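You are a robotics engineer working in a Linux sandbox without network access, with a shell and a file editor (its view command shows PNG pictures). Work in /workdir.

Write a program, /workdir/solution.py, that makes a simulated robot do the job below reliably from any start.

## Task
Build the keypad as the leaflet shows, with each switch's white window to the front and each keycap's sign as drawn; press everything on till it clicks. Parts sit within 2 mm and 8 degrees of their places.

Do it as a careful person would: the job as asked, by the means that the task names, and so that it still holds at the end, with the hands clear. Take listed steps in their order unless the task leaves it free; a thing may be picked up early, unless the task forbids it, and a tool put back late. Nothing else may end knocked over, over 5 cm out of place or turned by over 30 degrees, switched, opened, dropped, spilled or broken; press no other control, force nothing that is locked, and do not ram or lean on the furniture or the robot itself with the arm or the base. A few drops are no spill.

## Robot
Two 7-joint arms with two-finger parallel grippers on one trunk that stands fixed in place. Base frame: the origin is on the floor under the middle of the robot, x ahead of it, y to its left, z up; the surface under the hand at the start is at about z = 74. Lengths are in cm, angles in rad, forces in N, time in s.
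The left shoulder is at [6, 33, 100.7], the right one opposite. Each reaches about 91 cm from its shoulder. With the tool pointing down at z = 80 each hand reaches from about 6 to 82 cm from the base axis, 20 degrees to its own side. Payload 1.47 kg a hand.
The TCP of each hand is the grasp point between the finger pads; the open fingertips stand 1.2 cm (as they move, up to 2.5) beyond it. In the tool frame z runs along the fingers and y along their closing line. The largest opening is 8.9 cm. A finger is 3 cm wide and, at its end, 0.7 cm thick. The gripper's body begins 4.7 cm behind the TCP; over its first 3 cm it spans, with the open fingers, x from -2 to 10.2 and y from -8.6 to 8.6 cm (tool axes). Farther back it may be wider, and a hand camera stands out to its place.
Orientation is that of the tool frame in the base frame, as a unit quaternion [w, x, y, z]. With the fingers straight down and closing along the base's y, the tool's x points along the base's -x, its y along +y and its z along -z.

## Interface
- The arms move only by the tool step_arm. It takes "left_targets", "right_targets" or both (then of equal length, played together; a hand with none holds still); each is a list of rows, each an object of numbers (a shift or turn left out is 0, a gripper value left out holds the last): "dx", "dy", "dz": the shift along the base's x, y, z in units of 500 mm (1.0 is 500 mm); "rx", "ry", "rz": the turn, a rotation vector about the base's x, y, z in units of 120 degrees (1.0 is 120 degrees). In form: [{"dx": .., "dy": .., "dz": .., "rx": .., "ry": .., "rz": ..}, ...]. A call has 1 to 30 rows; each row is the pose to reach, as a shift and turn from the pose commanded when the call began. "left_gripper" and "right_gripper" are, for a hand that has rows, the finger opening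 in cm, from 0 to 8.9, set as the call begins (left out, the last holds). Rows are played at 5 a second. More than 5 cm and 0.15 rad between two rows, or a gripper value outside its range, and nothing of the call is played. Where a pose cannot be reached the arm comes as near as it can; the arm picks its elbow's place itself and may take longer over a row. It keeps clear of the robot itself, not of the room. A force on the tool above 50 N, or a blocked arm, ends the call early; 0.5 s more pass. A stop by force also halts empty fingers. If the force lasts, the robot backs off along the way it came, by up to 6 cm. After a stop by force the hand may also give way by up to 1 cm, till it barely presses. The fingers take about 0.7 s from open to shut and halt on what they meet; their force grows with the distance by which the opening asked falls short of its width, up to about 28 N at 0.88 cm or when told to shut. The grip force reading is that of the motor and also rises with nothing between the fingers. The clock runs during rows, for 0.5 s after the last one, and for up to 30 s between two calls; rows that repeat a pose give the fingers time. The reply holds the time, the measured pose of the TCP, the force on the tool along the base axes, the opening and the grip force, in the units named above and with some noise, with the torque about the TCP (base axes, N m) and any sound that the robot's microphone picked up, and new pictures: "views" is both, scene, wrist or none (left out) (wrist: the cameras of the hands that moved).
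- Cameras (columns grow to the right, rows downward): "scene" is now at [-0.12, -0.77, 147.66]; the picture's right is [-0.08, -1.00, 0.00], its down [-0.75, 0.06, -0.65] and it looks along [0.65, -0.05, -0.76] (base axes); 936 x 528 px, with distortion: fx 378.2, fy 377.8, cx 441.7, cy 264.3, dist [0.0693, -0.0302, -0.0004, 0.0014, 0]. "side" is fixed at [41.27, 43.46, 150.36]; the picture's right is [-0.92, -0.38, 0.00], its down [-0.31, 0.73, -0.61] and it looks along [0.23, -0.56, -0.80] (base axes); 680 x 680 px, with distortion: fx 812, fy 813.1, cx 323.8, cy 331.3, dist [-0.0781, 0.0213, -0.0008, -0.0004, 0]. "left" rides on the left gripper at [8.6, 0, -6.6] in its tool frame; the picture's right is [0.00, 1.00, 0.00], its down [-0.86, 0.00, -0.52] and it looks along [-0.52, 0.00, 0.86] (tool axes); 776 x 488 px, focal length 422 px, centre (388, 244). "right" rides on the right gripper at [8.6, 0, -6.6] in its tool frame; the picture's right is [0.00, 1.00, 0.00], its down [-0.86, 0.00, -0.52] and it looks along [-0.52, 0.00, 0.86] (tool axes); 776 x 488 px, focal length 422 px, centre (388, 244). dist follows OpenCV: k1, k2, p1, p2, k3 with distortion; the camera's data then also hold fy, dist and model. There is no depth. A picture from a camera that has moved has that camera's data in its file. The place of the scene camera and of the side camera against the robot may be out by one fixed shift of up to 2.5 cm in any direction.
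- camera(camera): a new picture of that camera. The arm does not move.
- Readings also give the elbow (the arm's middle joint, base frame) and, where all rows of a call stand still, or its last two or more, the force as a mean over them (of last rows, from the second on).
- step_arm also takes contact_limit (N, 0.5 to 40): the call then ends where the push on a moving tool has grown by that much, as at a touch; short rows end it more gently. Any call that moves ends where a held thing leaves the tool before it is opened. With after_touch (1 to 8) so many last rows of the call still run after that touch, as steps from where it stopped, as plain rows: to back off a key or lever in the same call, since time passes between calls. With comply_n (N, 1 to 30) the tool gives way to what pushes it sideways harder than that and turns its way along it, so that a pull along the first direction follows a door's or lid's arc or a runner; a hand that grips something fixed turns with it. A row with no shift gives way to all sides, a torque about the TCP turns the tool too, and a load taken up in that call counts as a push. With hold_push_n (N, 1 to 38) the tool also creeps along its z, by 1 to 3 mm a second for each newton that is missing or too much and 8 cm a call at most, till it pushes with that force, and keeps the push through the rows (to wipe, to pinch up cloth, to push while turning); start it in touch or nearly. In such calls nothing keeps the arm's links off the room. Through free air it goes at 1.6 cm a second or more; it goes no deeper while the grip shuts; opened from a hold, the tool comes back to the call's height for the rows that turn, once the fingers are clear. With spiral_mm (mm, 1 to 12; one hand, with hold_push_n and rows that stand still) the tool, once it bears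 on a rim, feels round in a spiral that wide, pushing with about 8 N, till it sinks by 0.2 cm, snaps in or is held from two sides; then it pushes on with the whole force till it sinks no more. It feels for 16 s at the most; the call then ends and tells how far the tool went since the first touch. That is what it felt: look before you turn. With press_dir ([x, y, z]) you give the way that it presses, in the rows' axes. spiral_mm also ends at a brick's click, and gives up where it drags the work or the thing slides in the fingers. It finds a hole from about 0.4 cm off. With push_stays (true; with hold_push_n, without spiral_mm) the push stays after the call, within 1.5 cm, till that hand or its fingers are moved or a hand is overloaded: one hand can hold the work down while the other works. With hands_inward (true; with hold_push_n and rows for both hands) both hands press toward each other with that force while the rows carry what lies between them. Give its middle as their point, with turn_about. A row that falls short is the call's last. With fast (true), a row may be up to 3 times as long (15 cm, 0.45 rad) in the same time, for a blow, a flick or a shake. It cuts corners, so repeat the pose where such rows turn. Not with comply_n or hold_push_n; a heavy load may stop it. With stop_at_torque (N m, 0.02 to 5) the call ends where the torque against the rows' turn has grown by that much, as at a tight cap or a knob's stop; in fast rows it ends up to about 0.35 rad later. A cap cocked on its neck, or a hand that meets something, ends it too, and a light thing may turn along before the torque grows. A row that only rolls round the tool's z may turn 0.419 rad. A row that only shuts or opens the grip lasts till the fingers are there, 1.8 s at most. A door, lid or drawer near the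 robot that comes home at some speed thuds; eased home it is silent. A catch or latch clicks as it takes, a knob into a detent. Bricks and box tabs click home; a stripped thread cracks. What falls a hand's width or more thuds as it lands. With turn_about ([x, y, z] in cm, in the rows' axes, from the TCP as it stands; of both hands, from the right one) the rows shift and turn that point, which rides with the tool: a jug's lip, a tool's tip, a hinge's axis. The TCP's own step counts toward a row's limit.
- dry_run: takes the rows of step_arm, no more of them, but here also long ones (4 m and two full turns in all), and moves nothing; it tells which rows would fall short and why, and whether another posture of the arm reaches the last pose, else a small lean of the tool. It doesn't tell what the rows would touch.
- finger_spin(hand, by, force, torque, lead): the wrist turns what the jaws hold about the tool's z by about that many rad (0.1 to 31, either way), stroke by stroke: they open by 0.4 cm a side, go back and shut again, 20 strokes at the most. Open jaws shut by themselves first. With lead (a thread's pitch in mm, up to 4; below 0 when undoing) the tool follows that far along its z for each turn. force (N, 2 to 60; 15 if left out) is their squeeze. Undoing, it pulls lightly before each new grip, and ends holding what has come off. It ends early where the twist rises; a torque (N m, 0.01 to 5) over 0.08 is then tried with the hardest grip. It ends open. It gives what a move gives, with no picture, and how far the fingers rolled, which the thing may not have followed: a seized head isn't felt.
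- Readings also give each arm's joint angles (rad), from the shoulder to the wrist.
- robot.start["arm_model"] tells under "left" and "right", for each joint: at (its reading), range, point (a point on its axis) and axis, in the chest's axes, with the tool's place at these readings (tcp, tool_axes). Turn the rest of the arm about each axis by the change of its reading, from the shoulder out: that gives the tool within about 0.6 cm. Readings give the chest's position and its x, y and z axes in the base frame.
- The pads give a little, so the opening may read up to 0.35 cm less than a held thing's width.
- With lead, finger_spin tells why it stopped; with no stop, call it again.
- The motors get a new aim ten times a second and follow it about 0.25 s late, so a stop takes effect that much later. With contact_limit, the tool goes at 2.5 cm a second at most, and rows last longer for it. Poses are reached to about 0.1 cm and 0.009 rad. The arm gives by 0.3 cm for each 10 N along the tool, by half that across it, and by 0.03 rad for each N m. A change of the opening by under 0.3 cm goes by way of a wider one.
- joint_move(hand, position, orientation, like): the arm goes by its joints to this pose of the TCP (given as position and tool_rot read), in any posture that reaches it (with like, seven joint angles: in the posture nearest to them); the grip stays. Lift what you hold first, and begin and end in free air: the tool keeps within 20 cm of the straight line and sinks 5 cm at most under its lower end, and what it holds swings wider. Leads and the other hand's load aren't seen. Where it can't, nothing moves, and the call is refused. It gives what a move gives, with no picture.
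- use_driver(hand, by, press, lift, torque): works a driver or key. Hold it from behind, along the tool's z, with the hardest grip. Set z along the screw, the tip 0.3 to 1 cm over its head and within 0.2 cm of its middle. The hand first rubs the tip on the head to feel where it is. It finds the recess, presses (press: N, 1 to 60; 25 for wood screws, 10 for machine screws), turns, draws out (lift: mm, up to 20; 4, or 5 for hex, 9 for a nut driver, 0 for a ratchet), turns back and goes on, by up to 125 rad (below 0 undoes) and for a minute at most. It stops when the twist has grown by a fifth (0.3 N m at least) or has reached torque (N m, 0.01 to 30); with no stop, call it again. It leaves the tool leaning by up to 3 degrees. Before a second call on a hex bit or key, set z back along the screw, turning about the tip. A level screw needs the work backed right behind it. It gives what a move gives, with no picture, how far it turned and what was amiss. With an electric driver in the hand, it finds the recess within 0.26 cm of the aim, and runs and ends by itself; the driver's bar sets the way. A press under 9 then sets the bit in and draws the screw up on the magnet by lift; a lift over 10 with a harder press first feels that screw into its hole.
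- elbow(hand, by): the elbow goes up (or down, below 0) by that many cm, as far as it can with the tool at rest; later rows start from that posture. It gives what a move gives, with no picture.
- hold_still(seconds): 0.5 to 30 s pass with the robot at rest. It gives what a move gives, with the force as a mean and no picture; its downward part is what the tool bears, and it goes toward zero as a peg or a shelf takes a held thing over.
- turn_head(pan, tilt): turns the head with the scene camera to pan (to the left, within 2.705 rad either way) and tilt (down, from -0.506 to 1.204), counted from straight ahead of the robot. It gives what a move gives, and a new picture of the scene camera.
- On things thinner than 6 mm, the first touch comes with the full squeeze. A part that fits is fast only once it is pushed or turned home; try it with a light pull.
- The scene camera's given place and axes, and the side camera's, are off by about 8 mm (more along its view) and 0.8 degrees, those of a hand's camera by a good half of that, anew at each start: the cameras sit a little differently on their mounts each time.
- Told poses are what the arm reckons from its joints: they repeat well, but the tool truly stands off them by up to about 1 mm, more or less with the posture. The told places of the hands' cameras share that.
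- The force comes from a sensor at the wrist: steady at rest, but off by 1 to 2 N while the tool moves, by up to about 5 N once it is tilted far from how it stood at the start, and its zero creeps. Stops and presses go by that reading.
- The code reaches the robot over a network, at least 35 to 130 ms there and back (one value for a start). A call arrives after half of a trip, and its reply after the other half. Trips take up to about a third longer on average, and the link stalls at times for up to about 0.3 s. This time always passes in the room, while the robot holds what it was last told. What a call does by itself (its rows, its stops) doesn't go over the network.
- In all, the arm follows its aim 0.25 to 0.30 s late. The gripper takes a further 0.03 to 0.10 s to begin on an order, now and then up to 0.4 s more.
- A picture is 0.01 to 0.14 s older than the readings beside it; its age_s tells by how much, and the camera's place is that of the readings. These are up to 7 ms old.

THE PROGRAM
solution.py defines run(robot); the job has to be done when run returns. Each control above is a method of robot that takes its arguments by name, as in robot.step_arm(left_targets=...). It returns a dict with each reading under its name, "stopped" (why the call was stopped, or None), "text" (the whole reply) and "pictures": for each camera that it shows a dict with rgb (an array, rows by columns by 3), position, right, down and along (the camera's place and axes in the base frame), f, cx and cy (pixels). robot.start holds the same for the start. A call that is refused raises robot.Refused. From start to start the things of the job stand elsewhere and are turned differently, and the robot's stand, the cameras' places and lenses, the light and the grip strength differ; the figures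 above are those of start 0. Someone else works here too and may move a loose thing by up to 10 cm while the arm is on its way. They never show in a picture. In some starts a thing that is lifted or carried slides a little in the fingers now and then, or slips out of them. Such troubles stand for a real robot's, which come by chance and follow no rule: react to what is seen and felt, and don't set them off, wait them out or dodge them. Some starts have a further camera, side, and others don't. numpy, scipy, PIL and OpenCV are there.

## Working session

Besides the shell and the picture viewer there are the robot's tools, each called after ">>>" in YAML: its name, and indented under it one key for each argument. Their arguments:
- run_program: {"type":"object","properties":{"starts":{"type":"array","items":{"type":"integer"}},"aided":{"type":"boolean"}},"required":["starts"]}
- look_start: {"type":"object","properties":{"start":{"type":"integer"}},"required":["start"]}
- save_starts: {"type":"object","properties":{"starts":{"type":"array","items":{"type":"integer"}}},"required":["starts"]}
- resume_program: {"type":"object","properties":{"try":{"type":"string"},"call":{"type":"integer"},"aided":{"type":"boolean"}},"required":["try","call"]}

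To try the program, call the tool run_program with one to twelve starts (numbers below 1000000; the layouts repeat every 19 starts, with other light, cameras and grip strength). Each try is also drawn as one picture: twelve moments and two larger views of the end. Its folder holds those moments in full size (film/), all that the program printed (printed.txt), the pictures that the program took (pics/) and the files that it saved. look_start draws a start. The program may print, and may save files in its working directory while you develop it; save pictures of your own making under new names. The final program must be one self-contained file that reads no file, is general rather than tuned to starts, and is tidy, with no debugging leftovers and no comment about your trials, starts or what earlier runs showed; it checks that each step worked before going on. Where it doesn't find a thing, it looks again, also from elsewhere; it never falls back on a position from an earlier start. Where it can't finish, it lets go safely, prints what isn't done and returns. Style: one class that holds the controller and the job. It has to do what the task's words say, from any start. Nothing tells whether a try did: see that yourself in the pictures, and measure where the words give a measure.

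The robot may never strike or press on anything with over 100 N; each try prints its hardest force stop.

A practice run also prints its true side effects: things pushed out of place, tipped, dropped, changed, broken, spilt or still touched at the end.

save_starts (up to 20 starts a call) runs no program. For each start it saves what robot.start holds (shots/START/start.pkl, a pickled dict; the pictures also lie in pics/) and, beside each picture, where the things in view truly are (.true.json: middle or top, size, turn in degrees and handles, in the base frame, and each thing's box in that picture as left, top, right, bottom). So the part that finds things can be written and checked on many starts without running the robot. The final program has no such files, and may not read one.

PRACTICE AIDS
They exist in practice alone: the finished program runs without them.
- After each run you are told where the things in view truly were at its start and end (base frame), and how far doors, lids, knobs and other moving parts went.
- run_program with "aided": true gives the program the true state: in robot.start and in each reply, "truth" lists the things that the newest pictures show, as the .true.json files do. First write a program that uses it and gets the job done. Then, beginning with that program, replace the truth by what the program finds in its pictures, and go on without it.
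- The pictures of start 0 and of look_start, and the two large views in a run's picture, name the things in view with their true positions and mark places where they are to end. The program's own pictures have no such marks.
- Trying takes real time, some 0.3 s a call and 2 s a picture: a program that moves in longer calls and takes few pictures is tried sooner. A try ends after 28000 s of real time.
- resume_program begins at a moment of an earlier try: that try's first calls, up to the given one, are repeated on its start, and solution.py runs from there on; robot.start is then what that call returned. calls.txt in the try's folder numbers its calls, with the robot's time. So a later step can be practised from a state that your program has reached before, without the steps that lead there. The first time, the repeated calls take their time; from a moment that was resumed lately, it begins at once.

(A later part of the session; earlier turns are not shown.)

>>> run_program:
  starts: [17,3,0,11]

```text
start 17: the program ran to its end; ended at 472 s after 367 calls; force stops 0; side effects: none; picture: runs/010_start17/film.png
truly, at the start (base frame, cm): key switch middle [61.7, 18.5, 75.8], turned -90.0 degrees; key switch middle [61.7, 15.3, 75.8], turned 0.0 degrees; key switch middle [61.7, 12.1, 75.8], turned -90.0 degrees; key switch middle [61.7, 8.9, 75.8], turned -90.0 degrees; key switch middle [55.7, 18.5, 75.8], turned -180.0 degrees; key switch middle [55.7, 15.3, 75.8], turned -90.0 degrees; key switch middle [55.7, 12.1, 75.8], turned 0.0 degrees; key switch middle [55.7, 8.9, 75.8], turned -90.0 degrees; blue screen middle [66.9, 11.8, 75.3], turned -81.0 degrees; blue keycap middle [57.7, -23.2, 75.2], turned -86.0 degrees; green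 keycap middle [52.7, -23.2, 75.2], turned -98.0 degrees; purple keycap middle [62.7, -19.0, 75.2], turned -10.0 degrees; red keycap middle [52.7, -14.8, 75.2], turned -80.0 degrees; white keycap middle [56.7, -13.4, 75.2], turned -160.0 degrees; yellow keycap middle [62.7, -14.8, 75.2], turned -174.0 degrees; orange keycap middle [52.7, -19.0, 75.2], turned -83.0 degrees
truly, at the end (base frame, cm): key switch middle [59.7, -0.5, 76.5], turned -89.0 degrees; key switch middle [55.7, 1.6, 76.5], turned -89.0 degrees; key switch middle [59.7, -2.6, 76.5], turned -90.0 degrees; key switch middle [59.7, -4.7, 76.5], turned -89.0 degrees; key switch middle [55.7, -4.7, 76.5], turned -89.0 degrees; key switch middle [55.7, -2.6, 76.5], turned -89.0 degrees; key switch middle [55.7, -0.5, 76.5], turned -89.0 degrees; key switch middle [59.7, 1.6, 76.5], turned -89.0 degrees; blue screen middle [63.6, -1.5, 76.6], turned -89.0 degrees; blue keycap middle [59.7, 1.6, 77.5], turned -89.0 degrees; green keycap middle [59.7, -0.5, 77.5], turned -89.0 degrees; purple keycap middle [59.7, -2.6, 77.5], turned -89.0 degrees; red keycap middle [59.7, -4.7, 77.5], turned -90.0 degrees; white keycap middle [55.7, 1.6, 77.5], turned -89.0 degrees; yellow keycap middle [55.7, -0.5, 77.5], turned -90.0 degrees; orange keycap middle [55.7, -2.6, 77.5], turned -89.0 degrees
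the screen is not where it was; looking again
The keypad is built.

start 3: the program crashed; ended at 284 s after 199 calls; force stops 0; side effects: none; picture: runs/010_start3/film.png
truly, at the start (base frame, cm): key switch middle [61.7, 13.5, 75.8], turned -90.0 degrees; key switch middle [61.7, 10.3, 75.8], turned 0.0 degrees; key switch middle [61.7, 7.1, 75.8], turned -90.0 degrees; key switch middle [61.7, 3.9, 75.8], turned -90.0 degrees; key switch middle [55.7, 13.5, 75.8], turned -180.0 degrees; key switch middle [55.7, 10.3, 75.8], turned -90.0 degrees; key switch middle [55.7, 7.1, 75.8], turned 0.0 degrees; key switch middle [55.7, 3.9, 75.8], turned -90.0 degrees; blue screen middle [43.0, -12.9, 75.0], turned -101.0 degrees; blue keycap middle [57.7, -28.2, 75.2], turned -86.0 degrees; green keycap middle [52.7, -28.2, 75.2], turned -98.0 degrees; purple keycap middle [62.7, -24.0, 75.2], turned -10.0 degrees; red keycap middle [51.6, -17.9, 75.2], turned -25.0 degrees; white keycap middle [57.7, -19.8, 75.2], turned -95.0 degrees; yellow keycap middle [62.7, -19.8, 75.2], turned -174.0 degrees; orange keycap middle [52.7, -24.0, 75.2], turned -83.0 degrees
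truly, at the end (base frame, cm): key switch middle [59.9, -5.3, 76.5], turned -90.0 degrees; key switch middle [59.9, -3.2, 76.5], turned -89.0 degrees; key switch middle [55.9, -3.2, 76.5], turned -90.0 degrees; key switch middle [59.9, -7.4, 76.5], turned -90.0 degrees; key switch middle [55.9, -9.5, 76.5], turned -90.0 degrees; key switch middle [55.9, -7.4, 76.5], turned -89.0 degrees; key switch middle [55.9, -5.3, 76.5], turned -89.0 degrees; key switch middle [59.9, -9.5, 76.5], turned -90.0 degrees; blue screen middle [50.8, 0.9, 75.3], turned -90.0 degrees; blue keycap middle [57.7, -28.2, 75.2], turned -86.0 degrees; green keycap middle [52.7, -28.2, 75.2], turned -98.0 degrees; purple keycap middle [62.7, -24.0, 75.2], turned -10.0 degrees; red keycap middle [51.6, -17.9, 75.2], turned -25.0 degrees; white keycap middle [57.7, -19.8, 75.2], turned -95.0 degrees; yellow keycap middle [62.7, -19.8, 75.2], turned -174.0 degrees; orange keycap middle [52.7, -24.0, 75.2], turned -83.0 degrees
the screen is not where it was; looking again
Traceback (most recent call last):
  File "solution.py", line 1506, in run
    job.build()
    ~~~~~~~~~^^
  File "solution.py", line 1416, in build
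    seat.done = self.fill(seat)
                ~~~~~~~~~^^^^^^
  File "solution.py", line 1385, in fill
    if self.take(leg):
       ~~~~~~~~~^^^^^
  File "solution.py", line 1268, in take
    change = difference(planned, pose)
  File "solution.py", line 62, in difference
    spin = Rotation.from_matrix(goal[:3, :3] @ start[:3, :3].T).as_rotvec()
                                ~~~~^^^^^^^^
TypeError: 'NoneType' object is not subscriptable

start 0: the program ran to its end; ended at 664 s after 443 calls; force stops 0; side effects: none; picture: runs/010_start0/film.png
truly, at the start (base frame, cm): key switch middle [66.7, 13.5, 75.8], turned -90.0 degrees; key switch middle [66.7, 10.3, 75.8], turned 0.0 degrees; key switch middle [66.7, 7.1, 75.8], turned -90.0 degrees; key switch middle [66.7, 3.9, 75.8], turned -90.0 degrees; key switch middle [60.7, 13.5, 75.8], turned -180.0 degrees; key switch middle [60.7, 10.3, 75.8], turned -90.0 degrees; key switch middle [60.7, 7.1, 75.8], turned 0.0 degrees; key switch middle [60.7, 3.9, 75.8], turned -90.0 degrees; blue screen middle [57.3, 19.5, 75.7], turned -52.0 degrees; blue keycap middle [62.7, -28.2, 75.2], turned -86.0 degrees; green keycap middle [57.7, -28.2, 75.2], turned -98.0 degrees; purple keycap middle [67.7, -24.0, 75.2], turned -10.0 degrees; red keycap middle [59.3, -18.8, 75.2], turned -12.0 degrees; white keycap middle [62.7, -19.8, 75.2], turned -95.0 degrees; yellow keycap middle [67.2, -17.9, 75.2], turned 4.0 degrees; orange keycap middle [57.7, -24.0, 75.2], turned -83.0 degrees
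truly, at the end (base frame, cm): key switch middle [64.7, -5.3, 76.5], turned -89.0 degrees; key switch middle [64.7, -3.2, 76.5], turned -90.0 degrees; key switch middle [64.7, -9.5, 76.5], turned -90.0 degrees; key switch middle [64.7, -7.4, 76.5], turned -90.0 degrees; key switch middle [60.7, -3.2, 76.5], turned -90.0 degrees; key switch middle [60.7, -9.5, 76.5], turned -90.0 degrees; key switch middle [60.7, -7.4, 76.5], turned -89.0 degrees; key switch middle [60.7, -5.3, 76.5], turned -90.0 degrees; blue screen middle [68.6, -6.3, 76.6], turned -91.0 degrees; blue keycap middle [64.7, -3.2, 77.5], turned -89.0 degrees; green keycap middle [64.7, -5.3, 77.5], turned -89.0 degrees; purple keycap middle [64.7, -7.4, 77.5], turned -90.0 degrees; red keycap middle [64.7, -9.5, 77.5], turned -89.0 degrees; white keycap middle [60.7, -3.2, 77.5], turned -90.0 degrees; yellow keycap middle [60.7, -5.3, 77.5], turned -89.0 degrees; orange keycap middle [60.7, -7.4, 77.5], turned -89.0 degrees
the switch is not where it was; looking again
the switch is not where it was; looking again
no hand can take the switch to its seat; looking again
the switch is not where it was; looking again
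the knob is not where it was; looking again
the knob is not where it was; looking again
the knob is not where it was; looking again
the knob is not where it was; looking again
The keypad is built.

start 11: the program ran to its end; ended at 683 s after 439 calls; force stops 0; side effects: none; picture: runs/010_start11/film.png
truly, at the start (base frame, cm): key switch middle [71.7, 13.5, 75.8], turned -90.0 degrees; key switch middle [71.7, 10.3, 75.8], turned 0.0 degrees; key switch middle [71.7, 7.1, 75.8], turned -90.0 degrees; key switch middle [71.7, 3.9, 75.8], turned -90.0 degrees; key switch middle [65.7, 13.5, 75.8], turned -180.0 degrees; key switch middle [65.7, 10.3, 75.8], turned -90.0 degrees; key switch middle [65.7, 7.1, 75.8], turned 0.0 degrees; key switch middle [65.7, 3.9, 75.8], turned -90.0 degrees; blue screen middle [74.8, 19.4, 75.6], turned -34.0 degrees; blue keycap middle [67.7, -28.2, 75.2], turned -86.0 degrees; green keycap middle [63.3, -29.7, 75.2], turned 62.0 degrees; purple keycap middle [72.7, -24.0, 75.2], turned -10.0 degrees; red keycap middle [62.7, -19.8, 75.2], turned -80.0 degrees; white keycap middle [67.7, -19.8, 75.2], turned -95.0 degrees; yellow keycap middle [72.7, -19.8, 75.2], turned -174.0 degrees; orange keycap middle [63.6, -24.3, 75.2], turned -23.0 degrees
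truly, at the end (base frame, cm): key switch middle [63.7, -4.7, 76.5], turned -85.0 degrees; key switch middle [63.5, -2.6, 76.5], turned -84.0 degrees; key switch middle [64.0, -6.8, 76.5], turned -84.0 degrees; key switch middle [64.2, -8.8, 76.5], turned -84.0 degrees; key switch middle [68.2, -8.4, 76.5], turned -84.0 degrees; key switch middle [67.9, -6.3, 76.5], turned -85.0 degrees; key switch middle [67.7, -4.3, 76.5], turned -84.0 degrees; key switch middle [67.5, -2.2, 76.5], turned -84.0 degrees; blue screen middle [60.3, 3.3, 75.3], turned -177.0 degrees; blue keycap middle [67.7, -28.2, 75.2], turned -86.0 degrees; green keycap middle [63.3, -29.7, 75.2], turned 62.0 degrees; purple keycap middle [72.7, -24.0, 75.2], turned -10.0 degrees; red keycap middle [62.7, -19.8, 75.2], turned -80.0 degrees; white keycap middle [67.7, -19.8, 75.2], turned -95.0 degrees; yellow keycap middle [72.7, -19.8, 75.2], turned -174.0 degrees; orange keycap middle [63.6, -24.3, 75.2], turned -23.0 degrees
the switch does not sit in the fingers as it should; looking again
the screen would not go in; looking again
the screen is not where it was; looking again
the screen is not where it was; looking again
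the screen is not where it was; looking again
the screen is not where it was; looking again
the screen is not where it was; looking again
the screen is not where it was; looking again
the screen is not where it was; looking again
the screen is not where it was; looking again
the screen is not where it was; looking again
the screen is not where it was; looking again
the screen is not where it was; looking again
the screen is not where it was; looking again
Not fitted: screen, red keycap, purple keycap, green keycap, blue keycap, pink keycap, orange keycap, yellow keycap, white keycap, knob, knob
```

View /workdir/runs/010_start17/film.png

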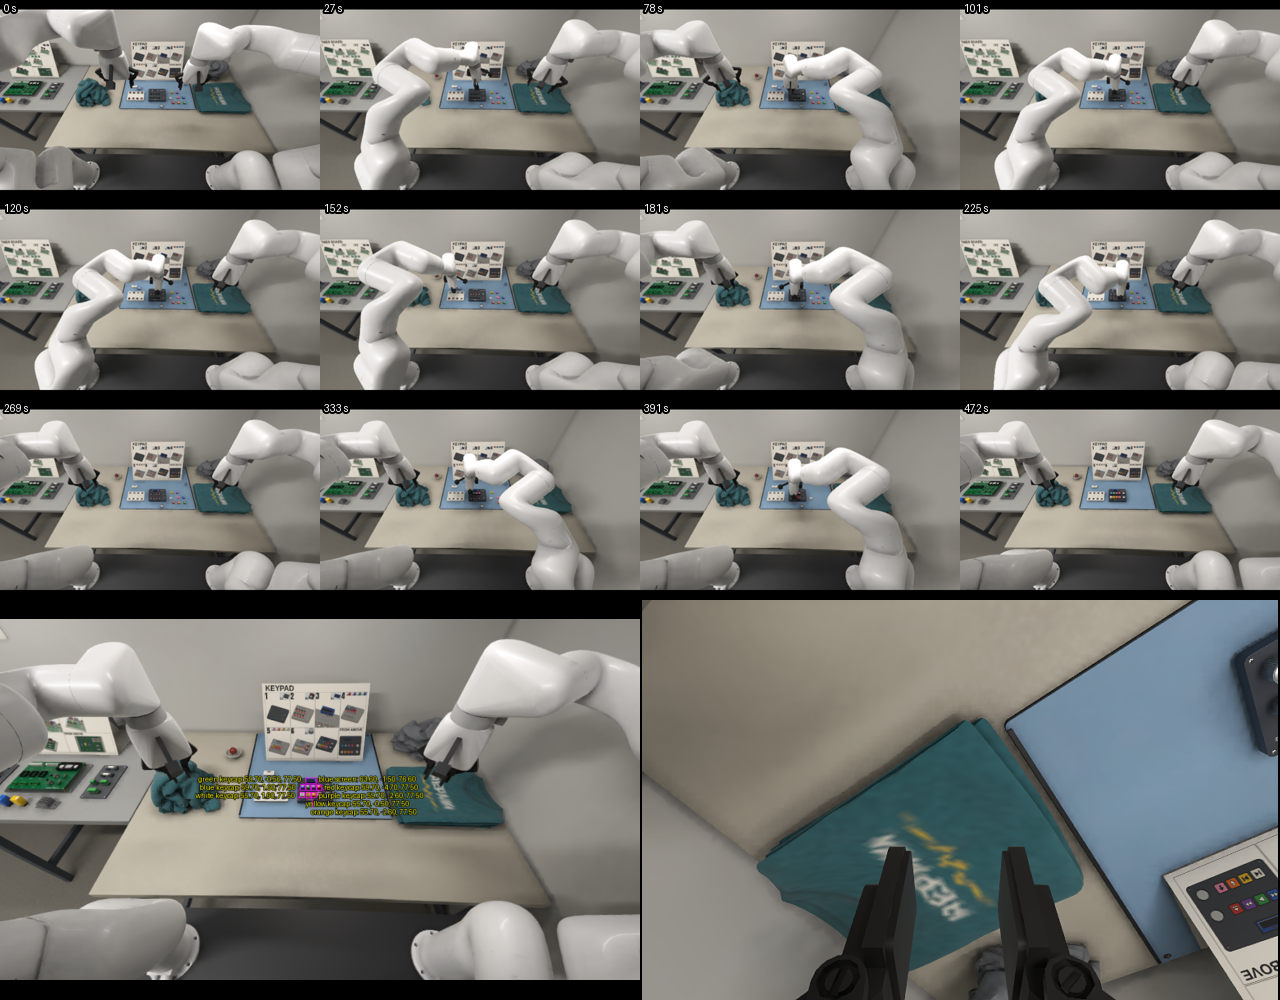

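```bash
cd /workdir
wc -l runs/010_start17/log.txt; grep -n "==== seat 7" runs/010_start17/log.txt; sed -n '/==== seat 7/,/==== seat 11/p' runs/010_start17/log.txt | cut -c1-190
```

```text
364 runs/010_start17/log.txt
148: 147  209.7 ==== seat 7 cpu 69.76
 147  209.7 ==== seat 7 cpu 69.76
 147  209.7 plan switch left cost 1.22 from [55.48 18.33 75.69] to [55.76 -4.67 76.42] grasp [0.00 -0.60 2.68] lean 0.00 own 0.87
 149  213.7    follow tray [-0.03 -0.03 0.06 -0.000 0.000 0.006] 0.85
 149  213.7    seen 0.85 [0.01 -0.05 0.07 0.001 -0.000 -0.004]
 151  216.1       settle [-0.03 0.01 -0.04 0.006 0.002 0.005]
 152  217.3    gripped 1.40 [0.00 0.80 0.00] [-0.01 -0.04 -0.01 0.006 0.002 0.005]
 155  222.4    in hand 0.83 [-0.03 -0.00 -0.02 0.004 0.014 -0.003] w 1.40
 155  222.4    follow body [0.07 -0.02 0.04 0.000 0.001 0.000] 0.84
 156  223.6       lower [0.01 0.06 1.02 -0.002 -0.005 0.006] [-0.10 0.00 0.20]
 157  224.4       lower [0.03 -0.05 0.59 -0.004 0.004 -0.003] [0.10 -0.20 0.20]
 158  225.2       press [-0.02 0.04 0.36 0.006 -0.005 0.006] [0.30 0.10 0.40] 
 159  226.1       press [0.02 0.02 0.10 0.006 -0.003 0.006] [-0.40 0.10 1.50] 
 160  227.0       NOTE heard: snap
 160  227.0       press [-0.01 0.07 0.01 0.008 -0.004 0.006] [-2.30 1.10 4.40] CLICK
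 161  228.0       let go [-0.11 0.08 0.23 0.000 0.000 0.000] [-0.10 0.40 -0.20] 2.29
 163  229.2    follow body [-0.01 0.02 -0.01 0.000 0.001 0.001] 0.82
 163  229.2    seated switch 0.80 [0.00 0.00 0.01 -0.000 -0.001 0.009]
 163  229.2 ==== seat 8 cpu 70.78
 163  229.2 plan screen left cost 2.43 from [66.80 11.12 75.44] to [63.71 -1.48 76.45] grasp [0.00 -1.00 2.77] lean 5.00 own 1.38
 166  236.9    seen 0.19 [-0.73 -0.79 1.29 1.13 1.73 1.34]
 166  236.9 TROUBLE the screen is not where it was
 169  242.6    follow body [-0.01 -0.02 0.00 0.000 0.001 0.000] 0.74
 169  242.6    follow tray [-0.02 0.01 -0.01 -0.000 0.000 0.000] 1.00
 169  242.6    follow tray [-0.22 -0.13 -0.01 0.000 -0.000 0.002] 0.86
 169  242.6 plan screen left cost 1.61 from [66.65 11.73 75.36] to [63.69 -1.50 76.45] grasp [0.39 0.00 2.62] lean 5.00 own 0.70
 171  246.1    seen 0.79 [0.07 -0.12 -0.14 -0.15 -0.019 -0.087]
 171  246.1 plan screen left cost 1.35 from [66.71 11.60 75.22] to [63.69 -1.50 76.45] grasp [0.19 0.00 2.63] lean 5.00 own 0.68
 173  248.4    seen 0.80 [0.03 0.01 -0.04 0.005 0.000 0.006]
 175  251.6       settle [-0.05 -0.02 0.02 0.003 0.002 0.004]
 176  252.6    gripped 4.00 [0.10 0.10 0.00] [-0.06 -0.02 0.04 0.001 0.002 0.004]
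 179  255.9    in hand 0.94 [0.01 -0.01 0.01 -0.004 -0.002 0.004] w 4.00
 179  255.9    follow body [0.03 0.03 -0.01 0.000 0.001 -0.001] 0.89
 180  257.2       lower [0.01 0.07 1.13 -0.001 0.003 0.003] [0.10 0.00 -0.10]
 181  258.8       lower [-0.04 -0.10 0.85 0.001 -0.005 0.003] [0.10 0.00 0.20]
 182  260.4       press [-0.01 0.05 0.59 -0.001 0.005 -0.005] [-0.30 -0.90 0.30] 
 183  261.2       press [0.00 0.04 0.58 0.001 0.003 -0.005] [-1.40 0.10 2.80] 
 184  262.0       press [-0.06 0.01 0.20 -0.003 0.001 -0.007] [1.60 -2.30 0.80] 
 185  262.8       NOTE heard: snap
 185  262.8       press [-0.04 0.02 0.02 -0.009 0.005 -0.005] [-2.50 1.30 4.20] CLICK
 186  263.9       let go [-0.19 0.04 0.21 0.010 -0.002 0.002] [-0.40 0.40 -0.40] 4.89
 188  265.1    follow body [0.00 -0.05 0.10 0.000 0.001 0.001] 0.89
 188  265.1    seated screen 0.87 [-0.00 -0.00 0.02 0.001 -0.007 0.001]
 188  265.1 ==== seat 9 cpu 75.97
 188  265.1 plan red keycap right cost 0.70 from [52.71 -14.87 74.69] to [59.84 -4.69 77.20] grasp [0.00 -0.00 2.69] lean 0.00 own 0.54
 191  271.3    seen 0.90 [-0.09 -0.25 0.00 0.000 -0.000 -0.011]
 193  273.8       settle [0.02 0.02 -0.04 0.007 0.002 -0.006]
 194  274.8    gripped 1.77 [0.00 -0.50 -0.40] [0.02 0.03 -0.02 0.007 0.002 -0.006]
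 197  278.2    in hand 0.99 [0.07 -0.02 0.04 -0.001 -0.008 0.001] w 1.77
 197  278.2    follow body [-0.14 -0.03 -0.08 0.001 -0.000 -0.003] 0.79
 198  279.6       lower [-0.00 -0.08 0.83 0.004 0.005 0.002] [0.30 0.40 0.00]
 199  280.5       lower [-0.02 -0.05 0.49 0.002 -0.005 0.002] [0.30 -0.10 0.00]
 200  281.3       press [-0.02 0.01 0.29 -0.002 0.002 -0.004] [0.00 -0.10 0.10] 
 201  282.1       press [-0.01 0.05 0.06 -0.002 -0.001 -0.004] [0.60 0.10 0.00] 
 202  282.9       press [0.01 0.06 -0.12 -0.002 -0.001 -0.001] [-0.20 -0.10 1.80] 
 203  283.8       NOTE heard: snap
 203  283.8       press [0.03 0.05 -0.21 -0.001 -0.002 -0.004] [0.50 -0.30 4.40] CLICK
 204  284.8       let go [-0.08 -0.10 0.17 -0.004 0.001 0.000] [0.30 -0.70 -0.80] 2.52
 206  286.0    follow body [-0.00 -0.04 -0.02 0.001 0.000 -0.000] 0.77
 206  286.0    seated red keycap 0.99 [0.00 0.00 -0.10 -0.001 0.001 -0.010]
 206  286.0 ==== seat 10 cpu 77.19
 206  286.0 plan purple keycap right cost 1.13 from [62.74 -19.06 74.69] to [59.69 -2.65 77.10] grasp [0.00 0.80 2.69] lean 0.00 own 0.90
 208  290.2    seen 0.79 [-0.01 -0.05 0.00 -0.000 0.000 0.017]
 210  292.7       settle [-0.03 -0.05 0.03 -0.006 0.000 -0.001]
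 211  293.7    gripped 1.79 [-0.60 -1.00 0.70] [-0.04 -0.05 0.05 -0.004 0.002 -0.001]
 214  298.6    in hand 0.93 [-0.01 -0.01 -0.04 0.003 -0.005 -0.002] w 1.77
 214  298.6    follow body [-0.06 0.04 0.03 0.000 -0.000 0.001] 0.79
 215  299.7       lower [-0.01 0.04 0.87 0.004 -0.000 -0.005] [0.10 0.50 0.20]
 216  300.6       lower [-0.02 0.05 0.47 -0.005 -0.000 0.003] [0.00 0.40 0.20]
 217  301.4       press [0.01 -0.06 0.32 0.004 -0.000 0.002] [-0.10 0.40 0.00] 
 218  302.2       press [0.02 0.02 0.09 -0.005 -0.000 0.003] [0.80 1.10 0.10] 
 219  303.0       NOTE heard: snap
 219  303.0       press [0.09 0.08 -0.16 -0.005 -0.000 0.003] [0.60 0.80 2.10] CLICK
 220  304.0       let go [-0.06 -0.03 0.22 -0.000 -0.000 -0.010] [0.00 -0.60 -0.60] 2.52
 222  305.2    follow body [0.03 -0.01 0.03 0.000 0.000 0.003] 0.74
 222  305.2    seated purple keycap 0.98 [0.00 0.00 -0.11 -0.001 0.001 -0.006]
 222  305.2 ==== seat 11 cpu 78.17
```

```bash
cd /workdir; sed -n '/==== seat 17/,$p' runs/010_start17/log.txt | cut -c1-170; grep -h "seated" runs/010_start17/log.txt runs/010_start0/log.txt | cut -c14-100
```

```text
 327  420.4 ==== seat 17 cpu 84.52
 327  420.4 plan knob right cost 0.41 from [49.08 -6.14 74.69] to [59.74 -8.04 76.60] grasp [0.00 -0.00 2.68] lean 0.00 own 0.32
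 330  429.1    seen 0.70 [0.12 -0.24 0.00 0.000 0.000 0.000]
 332  431.6       settle [0.00 -0.06 -0.06 0.001 -0.007 0.002]
 333  432.6    gripped 2.13 [0.10 -0.50 -0.30] [-0.01 -0.07 -0.05 0.001 -0.007 0.002]
 336  437.2    in hand 0.69 [-0.03 -0.01 -0.00 -0.001 0.003 0.000] w 2.13
 336  437.2    follow body [-0.01 -0.02 0.06 0.001 -0.001 -0.005] 0.64
 337  438.4       lower [-0.07 0.05 1.44 0.004 0.002 -0.001] [0.00 -0.40 0.20]
 338  439.2       lower [-0.02 0.03 1.23 0.004 0.002 -0.001] [0.00 0.10 0.20]
 339  440.0       press [0.07 -0.05 1.02 -0.005 0.001 0.007] [0.10 0.10 0.40] 
 340  440.9       press [0.02 0.03 0.82 -0.004 -0.002 -0.004] [1.20 0.10 0.80] 
 341  441.8       press [0.01 0.04 0.48 -0.005 0.001 -0.001] [1.10 -0.20 0.50] 
 342  442.6       press [0.08 0.06 0.23 -0.006 0.002 -0.001] [-0.80 -0.10 0.10] 
 343  443.4       press [0.06 0.05 0.05 -0.005 0.001 -0.001] [-0.50 -0.20 0.80] 
 344  444.2       NOTE heard: snap
 344  444.2       press [0.06 0.03 -0.05 -0.002 0.001 -0.001] [0.40 -0.40 3.10] CLICK
 345  445.3       let go [-0.01 -0.10 0.17 -0.003 -0.000 0.003] [0.20 -0.80 -0.40] 2.96
 347  446.5    follow body [0.02 -0.02 -0.04 -0.000 -0.000 -0.001] 0.68
 347  446.5    seated knob 0.82 [0.01 -0.00 0.04 0.002 0.001 -0.009]
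 347  446.5 ==== seat 18 cpu 88.36
 347  446.5 plan knob right cost 0.54 from [72.06 -27.02 74.69] to [55.73 -8.10 76.62] grasp [0.00 0.40 2.68] lean 0.00 own 0.36
 349  450.7    seen 0.67 [-0.08 -0.28 0.00 0.001 0.001 -0.000]
 351  453.4       settle [0.06 -0.05 -0.02 0.003 -0.001 0.001]
 352  454.6    gripped 2.16 [0.00 -0.70 -0.40] [0.04 -0.03 -0.04 -0.006 -0.002 0.001]
 355  458.9    in hand 0.65 [0.08 -0.01 0.07 0.004 0.022 -0.000] w 2.16
 355  458.9    follow body [-0.08 0.00 0.00 -0.001 -0.001 0.002] 0.66
 356  460.1       lower [0.02 0.01 1.47 0.000 0.004 -0.000] [-0.20 0.10 -0.20]
 357  460.9       lower [0.01 -0.05 1.14 -0.002 -0.004 0.001] [-0.10 0.00 -0.20]
 358  461.7       press [0.02 -0.02 0.91 -0.002 -0.004 0.001] [-0.20 -0.10 -0.10] 
 359  462.5       press [0.02 -0.01 0.78 -0.002 -0.004 0.001] [-1.20 -0.30 2.40] 
 360  463.3       press [-0.08 -0.04 0.45 -0.001 -0.005 0.001] [1.20 0.20 -0.40] 
 361  464.2       press [-0.05 -0.03 0.19 -0.002 -0.004 0.001] [0.20 0.00 0.30] 
 362  465.0       press [-0.05 -0.04 0.00 0.001 -0.004 0.001] [-0.10 0.00 1.30] 
 363  465.8       NOTE heard: snap
 363  465.8       press [-0.04 -0.08 -0.12 0.003 -0.003 -0.001] [-1.50 -0.90 4.60] CLICK
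 364  466.8       let go [-0.10 -0.02 0.28 0.001 0.003 -0.002] [-0.20 -0.70 -0.40] 3.04
 366  468.0    follow body [-0.01 0.04 0.03 -0.001 -0.000 -0.001] 0.72
 366  468.0    seated knob 0.81 [-0.00 -0.00 0.05 0.001 -0.001 0.001]
 367  471.6 ==== end 19 cpu 90.88
  seated switch 0.91 [0.00 0.00 0.02 -0.000 -0.000 -0.004]
  seated switch 0.71 [0.00 -0.00 0.03 0.001 0.001 0.004]
  seated switch 0.67 [0.00 -0.00 0.02 0.000 0.000 -0.006]
  seated switch 0.68 [0.00 -0.00 0.01 0.001 0.000 -0.000]
  seated switch 0.87 [0.00 0.00 -0.00 0.000 0.002 0.001]
  seated switch 0.87 [-0.00 0.00 0.01 -0.000 -0.001 0.002]
  seated switch 0.69 [-0.00 -0.00 0.02 0.002 -0.000 -0.005]
  seated switch 0.80 [0.00 0.00 0.01 -0.000 -0.001 0.009]
  seated screen 0.87 [-0.00 -0.00 0.02 0.001 -0.007 0.001]
  seated red keycap 0.99 [0.00 0.00 -0.10 -0.001 0.001 -0.010]
  seated purple keycap 0.98 [0.00 0.00 -0.11 -0.001 0.001 -0.006]
  seated green keycap 0.98 [0.00 0.00 -0.11 -0.001 0.001 0.004]
  seated blue keycap 0.98 [0.00 0.00 -0.03 0.000 0.001 -0.005]
  seated pink keycap 1.00 [0.00 0.00 -0.07 0.001 0.002 -0.010]
  seated orange keycap 0.98 [0.00 0.00 -0.05 -0.001 0.001 0.006]
  seated yellow keycap 0.99 [0.00 0.00 -0.02 -0.002 0.001 -0.006]
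  seated white keycap 0.97 [0.00 -0.00 -0.04 0.000 0.002 -0.003]
  seated knob 0.82 [0.01 -0.00 0.04 0.002 0.001 -0.009]
  seated knob 0.81 [-0.00 -0.00 0.05 0.001 -0.001 0.001]
  seated switch 0.79 [-0.00 0.00 0.03 -0.002 0.001 -0.005]
  seated switch 0.61 [0.00 0.00 0.05 0.004 -0.000 0.009]
  seated switch 0.83 [0.00 -0.00 0.02 -0.001 0.002 0.004]
  seated switch 0.64 [0.00 -0.00 0.03 0.003 -0.001 -0.001]
  seated switch 0.68 [-0.00 -0.00 -0.00 -0.001 0.001 -0.013]
  seated switch 0.81 [0.03 -0.00 0.04 0.001 0.011 -0.022]
  seated switch 0.84 [0.03 -0.00 0.03 0.001 0.008 0.004]
  seated switch 0.83 [0.03 -0.00 0.01 0.001 0.006 -0.008]
  seated screen 0.91 [0.00 -0.02 0.00 0.007 0.003 -0.019]
  seated red keycap 0.98 [0.00 0.00 -0.04 0.000 0.001 0.006]
  seated purple keycap 0.90 [0.00 -0.00 -0.10 0.001 0.001 0.003]
  seated green keycap 0.96 [0.01 0.00 -0.08 -0.001 0.003 0.008]
  seated blue keycap 0.99 [0.00 0.00 -0.02 -0.001 0.001 0.009]
  seated pink keycap 0.97 [0.00 0.00 -0.03 0.000 0.002 -0.007]
  seated orange keycap 0.96 [0.01 0.00 -0.00 -0.000 0.003 0.009]
  seated yellow keycap 0.94 [0.00 -0.00 -0.03 -0.000 0.002 0.010]
  seated white keycap 0.97 [-0.01 0.00 0.01 -0.000 -0.002 -0.001]
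  seated knob 0.84 [0.01 0.00 0.06 0.002 0.004 0.001]
  seated knob 0.87 [-0.01 0.00 0.05 0.005 -0.006 0.016]
```

```bash
cd /workdir; sed -n '/==== seat 8/,$p' runs/010_start3/log.txt | cut -c1-170; echo; grep -v "lower\|settle\|let go\|press\|gripped" runs/010_start0/log.txt | grep -B4 -A6 "TROUBLE" | cut -c1-170
```

```text
 171  233.2 ==== seat 8 cpu 65.11
 171  233.2 plan screen right cost 7.50 from [43.14 -12.99 75.00] to [50.87 0.90 75.12] grasp [2.10 0.00 1.94] lean 60.00 own 1.44
 174  246.7    seen 0.68 [0.11 -0.01 -0.03 0.019 -0.028 0.000]
 176  249.9       settle [0.03 -0.04 0.05 -0.001 0.002 -0.005]
 177  251.4    gripped 4.01 [-0.60 0.60 0.20] [0.01 -0.03 0.03 -0.001 0.002 -0.005]
 180  255.6    in hand 0.96 [-0.03 0.00 -0.05 0.000 -0.007 -0.000] w 4.01
 181  256.8       lower [-0.04 0.02 1.02 -0.006 0.004 0.001] [0.40 0.10 0.20]
 182  257.6       lower [-0.01 0.05 0.88 0.004 -0.001 -0.000] [0.20 0.20 0.20]
 183  258.3       press [-0.05 -0.11 0.60 0.004 0.001 -0.000] [0.40 0.50 0.40] 
 184  259.1       press [-0.00 -0.07 0.38 0.004 0.001 -0.000] [0.10 0.10 0.30] 
 185  259.9       press [0.03 -0.03 0.06 0.002 0.001 0.000] [0.00 0.40 0.00] 
 186  260.8       press [0.04 -0.02 -0.04 0.000 -0.003 0.001] [0.10 -0.70 3.30] 
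 187  261.8       let go [-0.07 -0.06 0.27 -0.004 -0.002 0.001] [-0.30 0.20 -0.10] 4.88
 188  263.0 plan screen right cost 1.59 from [50.87 0.90 75.12] to [63.82 -6.29 76.41] grasp [0.19 0.00 2.63] lean 5.00 own 0.68
 190  266.1    seen 0.05 [-1.01 0.56 0.47 0.31 -2.64 -0.007]
 190  266.1 TROUBLE the screen is not where it was
 194  273.4    follow body [0.02 -0.01 -0.09 -0.000 0.001 0.002] 0.81
 194  273.4    follow tray [-0.12 -0.03 -0.08 0.000 0.000 0.002] 0.96
 194  273.4 plan screen left cost 0.82 from [50.39 0.97 75.36] to [63.84 -6.29 76.32] grasp [-0.20 0.00 2.49] lean 0.00 own 0.41
 196  276.4    seen 0.76 [0.59 -0.10 -0.15 -0.074 -0.35 -0.040]
 196  276.4 plan screen right cost 1.51 from [50.98 0.87 75.21] to [63.84 -6.29 76.32] grasp [0.20 0.00 2.49] lean 0.00 own 0.41

  28   38.5 ==== seat 0 cpu 59.63
  28   38.5 plan switch left cost 0.91 from [66.54 10.36 75.84] to [64.89 -3.13 76.41] grasp [0.00 0.00 2.68] lean 0.00 own 0.81
  31   74.0    follow tray [0.17 -0.02 -0.08 -0.000 -0.000 0.001] 0.57
  31   74.0    seen 0.49 [0.18 -0.01 -0.08 -0.001 -0.000 0.009]
  31   74.0 TROUBLE the switch is not where it was
  34   80.0    follow body [0.06 -0.07 -0.07 -0.000 0.000 0.000] 0.73
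  34   80.0    follow tray [-0.03 -0.03 -0.03 0.000 0.001 0.000] 0.51
  34   80.0    follow tray [0.04 -0.17 0.01 0.000 -0.000 0.002] 0.94
  34   80.0    gone switch 0.28 [60.70 7.12 75.73]
  34   80.0 plan switch left cost 0.91 from [66.73 10.34 75.73] to [64.94 -3.20 76.34] grasp [0.00 0.00 2.68] lean 0.00 own 0.81
  36   95.6    follow tray [0.01 0.06 -0.00 0.000 0.000 -0.000] 0.53
  36   95.6    seen 0.46 [0.01 0.05 -0.01 -0.000 -0.000 0.012]
  36   95.6 TROUBLE the switch is not where it was
  39  101.7    follow body [0.01 -0.03 -0.01 -0.000 -0.000 -0.001] 0.75
  39  101.7    follow tray [-0.01 -0.05 0.02 0.000 0.000 -0.000] 0.68
  39  101.7    follow tray [0.02 -0.01 0.01 0.000 -0.000 0.000] 0.92
  39  101.7 plan switch left cost 0.92 from [66.73 10.35 75.74] to [64.96 -3.23 76.34] grasp [0.00 0.00 2.68] lean 0.00 own 0.81
  41  114.8    follow tray [0.00 0.06 -0.02 0.000 0.000 -0.001] 0.55
  41  114.8    seen 0.59 [0.01 0.04 -0.02 -0.000 0.000 0.015]
--
 128  225.6       NOTE heard: snap
 131  227.8    follow body [-0.02 -0.02 -0.01 0.000 -0.000 0.000] 0.63
 131  227.8    seated switch 0.68 [-0.00 -0.00 -0.00 -0.001 0.001 -0.013]
 131  227.8 ==== seat 5 cpu 96.31
 131  227.8 TROUBLE no hand can take the switch to its seat
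 149  251.5 body 0.84 [64.54 -7.76 76.35 0.000 0.000 -0.002]
 154  263.8 calibrated left [0.48 0.38 -0.20 -0.006 0.004 -0.004] [64.76 -7.98 76.34 0.000 0.000 0.002] [0.68 0.66 0.67 0.75 0.73 0.75 0.78 0.73]
 159  274.3 calibrated right [0.38 0.27 -0.42 -0.004 -0.003 -0.001] [64.61 -7.88 76.48 0.000 0.000 -0.001] [0.87 0.81 0.72 0.76 0.81 0.79 0.78 0.74]
 159  274.3 fixture 0.86 [63.62 8.85 75.75 0.000 0.000 -0.001]
 159  274.3 fixture 0.92 [74.17 11.18 75.60 0.000 0.000 0.001]
 159  274.3    noticed green keycap 0.94 [57.62 -28.13 74.71 -0.000 0.000 -0.16]
--
 159  274.3    noticed knob 0.85 [50.63 -14.59 74.01 0.001 -0.000 0.000]
 159  274.3 plan switch left cost 1.03 from [60.64 10.48 75.75] to [60.88 -5.23 76.41] grasp [0.00 -0.60 2.68] lean 0.00 own 0.87
 162  309.8    follow tray [0.12 -0.07 -0.03 0.000 -0.000 0.003] 0.79
 162  309.8    seen 0.53 [0.10 -0.10 -0.03 -0.000 0.001 0.004]
 162  309.8 TROUBLE the switch is not where it was
 165  315.6    follow body [0.03 -0.06 0.01 -0.000 -0.000 -0.001] 0.59
 165  315.6    follow tray [-0.02 -0.07 0.02 0.000 -0.000 0.001] 0.81
 165  315.6    follow tray [0.09 -0.13 0.01 0.000 -0.000 0.001] 0.95
 165  315.6 plan switch right cost 1.03 from [60.75 3.91 75.74] to [60.92 -5.29 76.42] grasp [0.00 -0.60 2.68] lean 0.00 own 0.87
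 168  325.9    follow tray [-0.15 0.01 0.05 0.001 -0.000 -0.002] 0.90
 168  325.9    seen 0.84 [-0.18 0.02 0.05 0.001 0.000 0.007]
--
 402  591.7    seated knob 0.84 [0.01 0.00 0.06 0.002 0.004 0.001]
 402  591.7 ==== seat 18 cpu 175.24
 402  591.7 plan knob right cost 1.82 from [50.63 -14.59 74.01] to [60.69 -12.76 76.70] grasp [0.00 0.40 3.32] lean 0.00 own 1.45
 404  595.6    seen 0.53 [0.02 -0.21 -0.00 -0.000 0.001 0.000]
 404  595.6 TROUBLE the knob is not where it was
 407  600.3    follow tray [0.06 0.07 -0.02 0.000 0.000 -0.001] 1.00
 407  600.3 plan knob right cost 1.81 from [50.65 -14.62 74.01] to [60.69 -12.76 76.70] grasp [0.00 0.40 3.32] lean 0.00 own 1.45
 409  605.2    seen 0.55 [-0.04 -0.17 -0.01 0.001 0.002 0.000]
 409  605.2 TROUBLE the knob is not where it was
 412  609.6    follow tray [0.02 -0.01 -0.03 -0.000 0.000 -0.000] 1.00
 412  609.6 plan knob right cost 1.80 from [50.65 -14.63 74.02] to [60.69 -12.76 76.70] grasp [0.00 0.40 3.32] lean 0.00 own 1.45
 414  614.8    seen 0.53 [-0.04 -0.12 0.00 0.000 0.001 0.000]
 414  614.8 TROUBLE the knob is not where it was
 417  619.6    follow tray [0.01 -0.01 -0.02 0.000 0.000 -0.000] 1.00
 417  619.6 plan knob right cost 1.81 from [50.65 -14.64 74.01] to [60.69 -12.76 76.70] grasp [0.00 0.40 3.32] lean 0.00 own 1.45
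 419  624.9    seen 0.52 [-0.02 -0.14 -0.00 0.001 0.002 0.000]
 419  624.9 TROUBLE the knob is not where it was
 422  629.6    follow tray [0.02 0.06 0.01 0.000 0.000 0.000] 1.00
 422  629.6 plan knob right cost 1.81 from [50.65 -14.61 74.01] to [60.69 -12.76 76.70] grasp [0.00 0.40 3.32] lean 0.00 own 1.45
 424  634.6    seen 0.56 [-0.04 -0.17 -0.00 0.000 0.001 -0.000]
 431  646.5    in hand 0.83 [0.01 -0.01 0.02 0.001 -0.012 -0.000] w 2.11
 431  646.5    follow body [-0.03 0.15 -0.07 -0.000 -0.001 0.010] 0.64
 438  652.6       NOTE heard: snap
```

```bash
cd /workdir; head -32 runs/010_start0/log.txt | cut -c1-200; cat vdev.py tools.py
```

```text
  18   15.2 body 0.90 [64.52 -7.78 76.32 0.000 0.000 -0.002]
  23   28.3 calibrated left [0.48 0.37 -0.21 -0.006 0.004 -0.004] [64.76 -7.97 76.37 0.000 0.000 0.001] [0.78 0.75 0.76 0.86 0.77 0.79 0.78 0.72]
  28   38.5 calibrated right [0.38 0.27 -0.40 -0.004 -0.003 -0.001] [64.62 -7.89 76.45 0.000 0.000 -0.001] [0.96 0.93 0.88 0.90 0.81 0.80 0.78 0.73]
  28   38.5 fixture 0.82 [63.70 8.76 75.84 0.000 0.000 0.001]
  28   38.5 fixture 0.93 [74.20 11.22 75.57 0.000 0.000 0.000]
  28   38.5    noticed orange keycap 0.94 [57.61 -23.91 74.71 -0.000 0.000 0.11]
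  28   38.5    noticed green keycap 0.94 [57.60 -28.12 74.71 -0.000 0.000 -0.16]
  28   38.5    noticed blue keycap 0.93 [62.61 -28.11 74.71 -0.000 -0.000 0.061]
  28   38.5    noticed purple keycap 0.92 [67.60 -23.90 74.71 -0.000 -0.000 1.38]
  28   38.5    noticed red keycap 0.92 [59.21 -18.70 74.71 -0.000 -0.000 1.34]
  28   38.5    noticed yellow keycap 0.86 [67.29 -17.87 74.71 0.000 -0.000 1.64]
  28   38.5    noticed pink keycap 0.85 [62.60 -23.90 74.71 0.000 -0.000 -0.21]
  28   38.5    noticed switch 0.78 [66.54 7.17 75.84 -0.000 0.000 0.016]
  28   38.5    noticed switch 0.78 [66.54 10.36 75.84 -0.000 0.000 1.56]
  28   38.5    noticed white keycap 0.77 [62.59 -19.70 74.71 0.000 0.000 -0.066]
  28   38.5    noticed switch 0.75 [60.57 3.99 75.84 -0.000 0.000 0.013]
  28   38.5    noticed switch 0.73 [60.56 7.18 75.84 -0.000 0.000 1.56]
  28   38.5    noticed switch 0.71 [60.56 13.59 75.84 -0.000 0.000 -1.56]
  28   38.5    noticed switch 0.69 [66.68 13.80 75.84 -0.000 -0.000 -0.006]
  28   38.5    noticed screen 0.69 [57.31 19.59 75.84 0.42 -0.44 0.61]
  28   38.5    noticed switch 0.66 [60.57 10.36 75.84 -0.000 0.000 0.002]
  28   38.5    noticed switch 0.65 [66.69 3.99 75.84 -0.000 0.000 -0.020]
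  28   38.5    noticed knob 0.87 [75.06 -4.08 74.71 -0.000 0.001 0.000]
  28   38.5    noticed knob 0.84 [50.64 -14.57 74.01 0.001 -0.000 0.000]
  28   38.5 ==== seat 0 cpu 59.63
  28   38.5 plan switch left cost 0.91 from [66.54 10.36 75.84] to [64.89 -3.13 76.41] grasp [0.00 0.00 2.68] lean 0.00 own 0.81
  31   74.0    follow tray [0.17 -0.02 -0.08 -0.000 -0.000 0.001] 0.57
  31   74.0    seen 0.49 [0.18 -0.01 -0.08 -0.001 -0.000 0.009]
  31   74.0 TROUBLE the switch is not where it was
  34   80.0    follow body [0.06 -0.07 -0.07 -0.000 0.000 0.000] 0.73
  34   80.0    follow tray [-0.03 -0.03 -0.03 0.000 0.001 0.000] 0.51
  34   80.0    follow tray [0.04 -0.17 0.01 0.000 -0.000 0.002] 0.94
import pickle, numpy as np, cv2, sol
from sol import *
from tools import sheet, shots
from lib import q2R
np.set_printoptions(suppress=True,precision=3,linewidth=200)
BA=pickle.load(open('/workdir/ba0.pkl','rb'))[1]
import os
CAL=pickle.load(open('/workdir/cal17.pkl','rb')) if os.path.exists('/workdir/cal17.pkl') else dict(left=BA[:6],right=BA[6:12])
def toolpose(s):
    h=s['cam']; T=np.eye(4); T[:3,:3]=q2R(s['read'][h+'_tool_rot']); T[:3,3]=s['read'][h+'_position']; return T
def mkview(s,cal=None):
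    T=np.eye(4); T[:3,:3]=np.stack([s['right'],s['down'],s['along']],1); T[:3,3]=s['position']
    if cal is None: cal=CAL[s['cam']]
    v=Record(rgb=s['rgb'].astype('f4'),f=s['f'],centre=np.array([s['cx'],s['cy']])-.5,pose=T@nudged(np.eye(4),cal),told=T,hidden=np.zeros(s['rgb'].shape[:2],'u1'))
    v.tool=toolpose(s); v.width=s['read'][s['cam']+'_gripper_width']
    v.hidden=cover(v,[(s,v.tool@T) for T in finger_poses(v.width) for s in (FINGER,KNUCKLE)])
    return v
def overlay(v,things,T,k=5,r=None,gam=0.6,reach=2,centre=None,rot=True):
    rel=inverse(v.pose)@T
    c=pixels(v,moved(rel@things[0][1],things[0][0].middle if centre is None else centre))
    if r is None: r=int(things[0][0].radius*v.f/length(origin(rel))*1.1)+4
    x0,y0=int(c[0]-r),int(c[1]-r)
    im=cv2.warpAffine(v.rgb[:,:,::-1].copy(),np.array([[k,0,-k*x0+(k-1)/2],[0,k,-k*y0+(k-1)/2]],float),(int(2*r*k),int(2*r*k)),flags=cv2.INTER_CUBIC)
    im=(255*np.clip(im/255.,0,1)**gam).astype('u1')
    p=edge_targets(v,things,rel,reach)
    if p is not None:
        pts,tg,n,w,tr=p; sp=pixels(v,moved(rel,pts))
        for a,b,nn,t,ww in zip(sp,tg,n,tr,w):
            q=(a-[x0,y0]+.5)*k-.5; d=nn[::-1]*[1,-1]*k*0.6
            col=(0,255,0) if t>.5 and length(a-b)<.9 else (0,0,255) if t>.5 else (255,0,255)
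            cv2.line(im,tuple(((q-d)*16).astype(int).tolist()),tuple(((q+d)*16).astype(int).tolist()),col,1,cv2.LINE_AA,4)
    return cv2.rotate(im,cv2.ROTATE_180) if rot else im
def wire(v,things,k=2,gam=.6):
    im=cv2.resize((255*np.clip(v.rgb[:,:,::-1]/255.,0,1)**gam).astype('u1'),None,fx=k,fy=k,interpolation=cv2.INTER_CUBIC)
    lab=np.zeros(im.shape[:2],'i4'); n=1
    for s,T in things:
        paint(lab,v,s,inverse(v.pose)@T,(n+s.group).tolist(),k); n+=len(s.colours)
    e=(lab!=np.roll(lab,1,0))|(lab!=np.roll(lab,1,1)); im[e]=(0,255,0)
    return cv2.rotate(im,cv2.ROTATE_180)
I4=np.eye(4)
from scipy.spatial import cKDTree
def shapefit(build,g,obs,sig=None,its=(6,3,3,2,2,2),gs=0.1,verbose=True):
    """build(g)->dict name->shape ; obs: list of Record(views,name,T,sigmas[,axes]); free poses + shared dims"""
    keys=list(g); g0=dict(g); g=dict(g)
    for o in obs: o.T0=o.T.copy(); o.x=np.zeros(6)
    P=lambda o,x:nudged(o.T0,(x.reshape(2,3)@getattr(o,'axes',I4)[:3,:3].T).ravel())
    for it,r in enumerate(its):
        S=build(g); dS=[build({**g,k:g[k]+1e-6}) for k in keys]
        ng=len(keys); n=ng+6*len(obs); H=np.zeros((n,n)); b=np.zeros(n); allm=[]
        for j,o in enumerate(obs):
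            sh=S[o.name]; tree=cKDTree(sh.spots); idx=np.r_[np.arange(ng),ng+6*j+np.arange(6)]
            o.x=o.x.copy()
            if it==0:
                cams=[inverse(v.pose) for v in o.views]
                o.x,_=align([(v,[(sh,I4)]) for v in o.views],lambda x:[c@P(o,x) for c in cams],o.sigmas,(getattr(o,'reach',8),3,2))
            o.share=[]
            for v in o.views:
                c=inverse(v.pose); p=edge_targets(v,[(sh,I4)],c@P(o,o.x),min(r,3))
                if len(p[0])==0: continue
                pts,tg,nn,w,tr=p; k=tree.query(pts)[1]
                f=lambda s,x:((pixels(v,moved(c@P(o,x),s.spots[k]))-tg)*nn).sum(1)
                m=f(sh,o.x); J=np.array([(f(d[o.name],o.x)-m)/1e-6 if len(d[o.name].spots)==len(sh.spots) else 0*m for d in dS]+[(f(sh,o.x+e)-m)/1e-4 for e in 1e-4*np.eye(6)])
                W=J*w*tr*EDGE_WEIGHT/(1+(m/(r/3))**2); H[np.ix_(idx,idx)]+=W@J.T; b[idx]+=W@m; allm.append(m[tr>.5]); o.share.append(np.average(tr*(abs(m)<.9),weights=w))
        sg=np.r_[[ (sig or {}).get(k,gs) for k in keys],np.concatenate([o.sigmas for o in obs])]
        cur=np.r_[[g[k]-g0[k] for k in keys],np.concatenate([o.x for o in obs])]
        Hi=np.linalg.inv(H+np.diag(sg**-2.)); d=-Hi@(b+cur/sg**2)
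        for i,k in enumerate(keys): g[k]+=d[i]
        for j,o in enumerate(obs): o.x=o.x+d[ng+6*j:ng+6*j+6]; o.T=P(o,o.x)
        if verbose: print(it,'median miss',np.median(abs(np.concatenate(allm))).round(3),'share',np.mean([np.mean(o.share) for o in obs if o.share]).round(3))
    print(', '.join('%s=%.3f(%.0f)'%(k,g[k],1000*np.sqrt(Hi[i,i])) for i,k in enumerate(keys)))
    return g
def wb(v):
    im=v.rgb[v.hidden==0]; blue=(im[:,2]>im[:,0]*1.12)&(im[:,2]>70)&(im[:,2]>im[:,1]*1.04); return (np.array(MAT_BLUE)/np.median(im[blue],0)).astype('f4')
def calview(run,s):
    c=pickle.load(open('/workdir/cals.pkl','rb'))[run,s['cam']]; v=mkview(s,c[0]); v.rgb*=c[2]; return v
import cv2, numpy as np
def sheet(ims, cols, path, labels=None):
    h=max(i.shape[0] for i in ims); w=max(i.shape[1] for i in ims)
    rows=(len(ims)+cols-1)//cols
    S=np.zeros((rows*h,cols*w,3),np.uint8)
    for k,i in enumerate(ims):
        r,c=divmod(k,cols); S[r*h:r*h+i.shape[0],c*w:c*w+i.shape[1]]=i
        cv2.putText(S,str(labels[k] if labels else k),(c*w+3,r*h+16),0,0.55,(0,0,255),2)
    cv2.imwrite(path,S)
import pickle,glob
def lastrun(): return sorted(glob.glob('/workdir/runs/*_start*'))[-1]
def shots(r=None): return pickle.load(open((r or lastrun())+'/shots.pkl','rb'))
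def up(s,gam=0.7): return (255*(cv2.rotate(s['rgb'][:,:,::-1].copy(),cv2.ROTATE_180)/255.)**gam).astype('u1')
def crop(im,cx,cy,r,k=3): 
    return cv2.resize(cv2.getRectSubPix(im,(2*r,2*r),(cx,cy)),None,fx=k,fy=k,interpolation=cv2.INTER_CUBIC)
def pj(s,P):
    d=np.array(P)-s['position']; w=d@s['along']; return 776-(d@s['right']/w*s['f']+s['cx']),488-(d@s['down']/w*s['f']+s['cy'])
```

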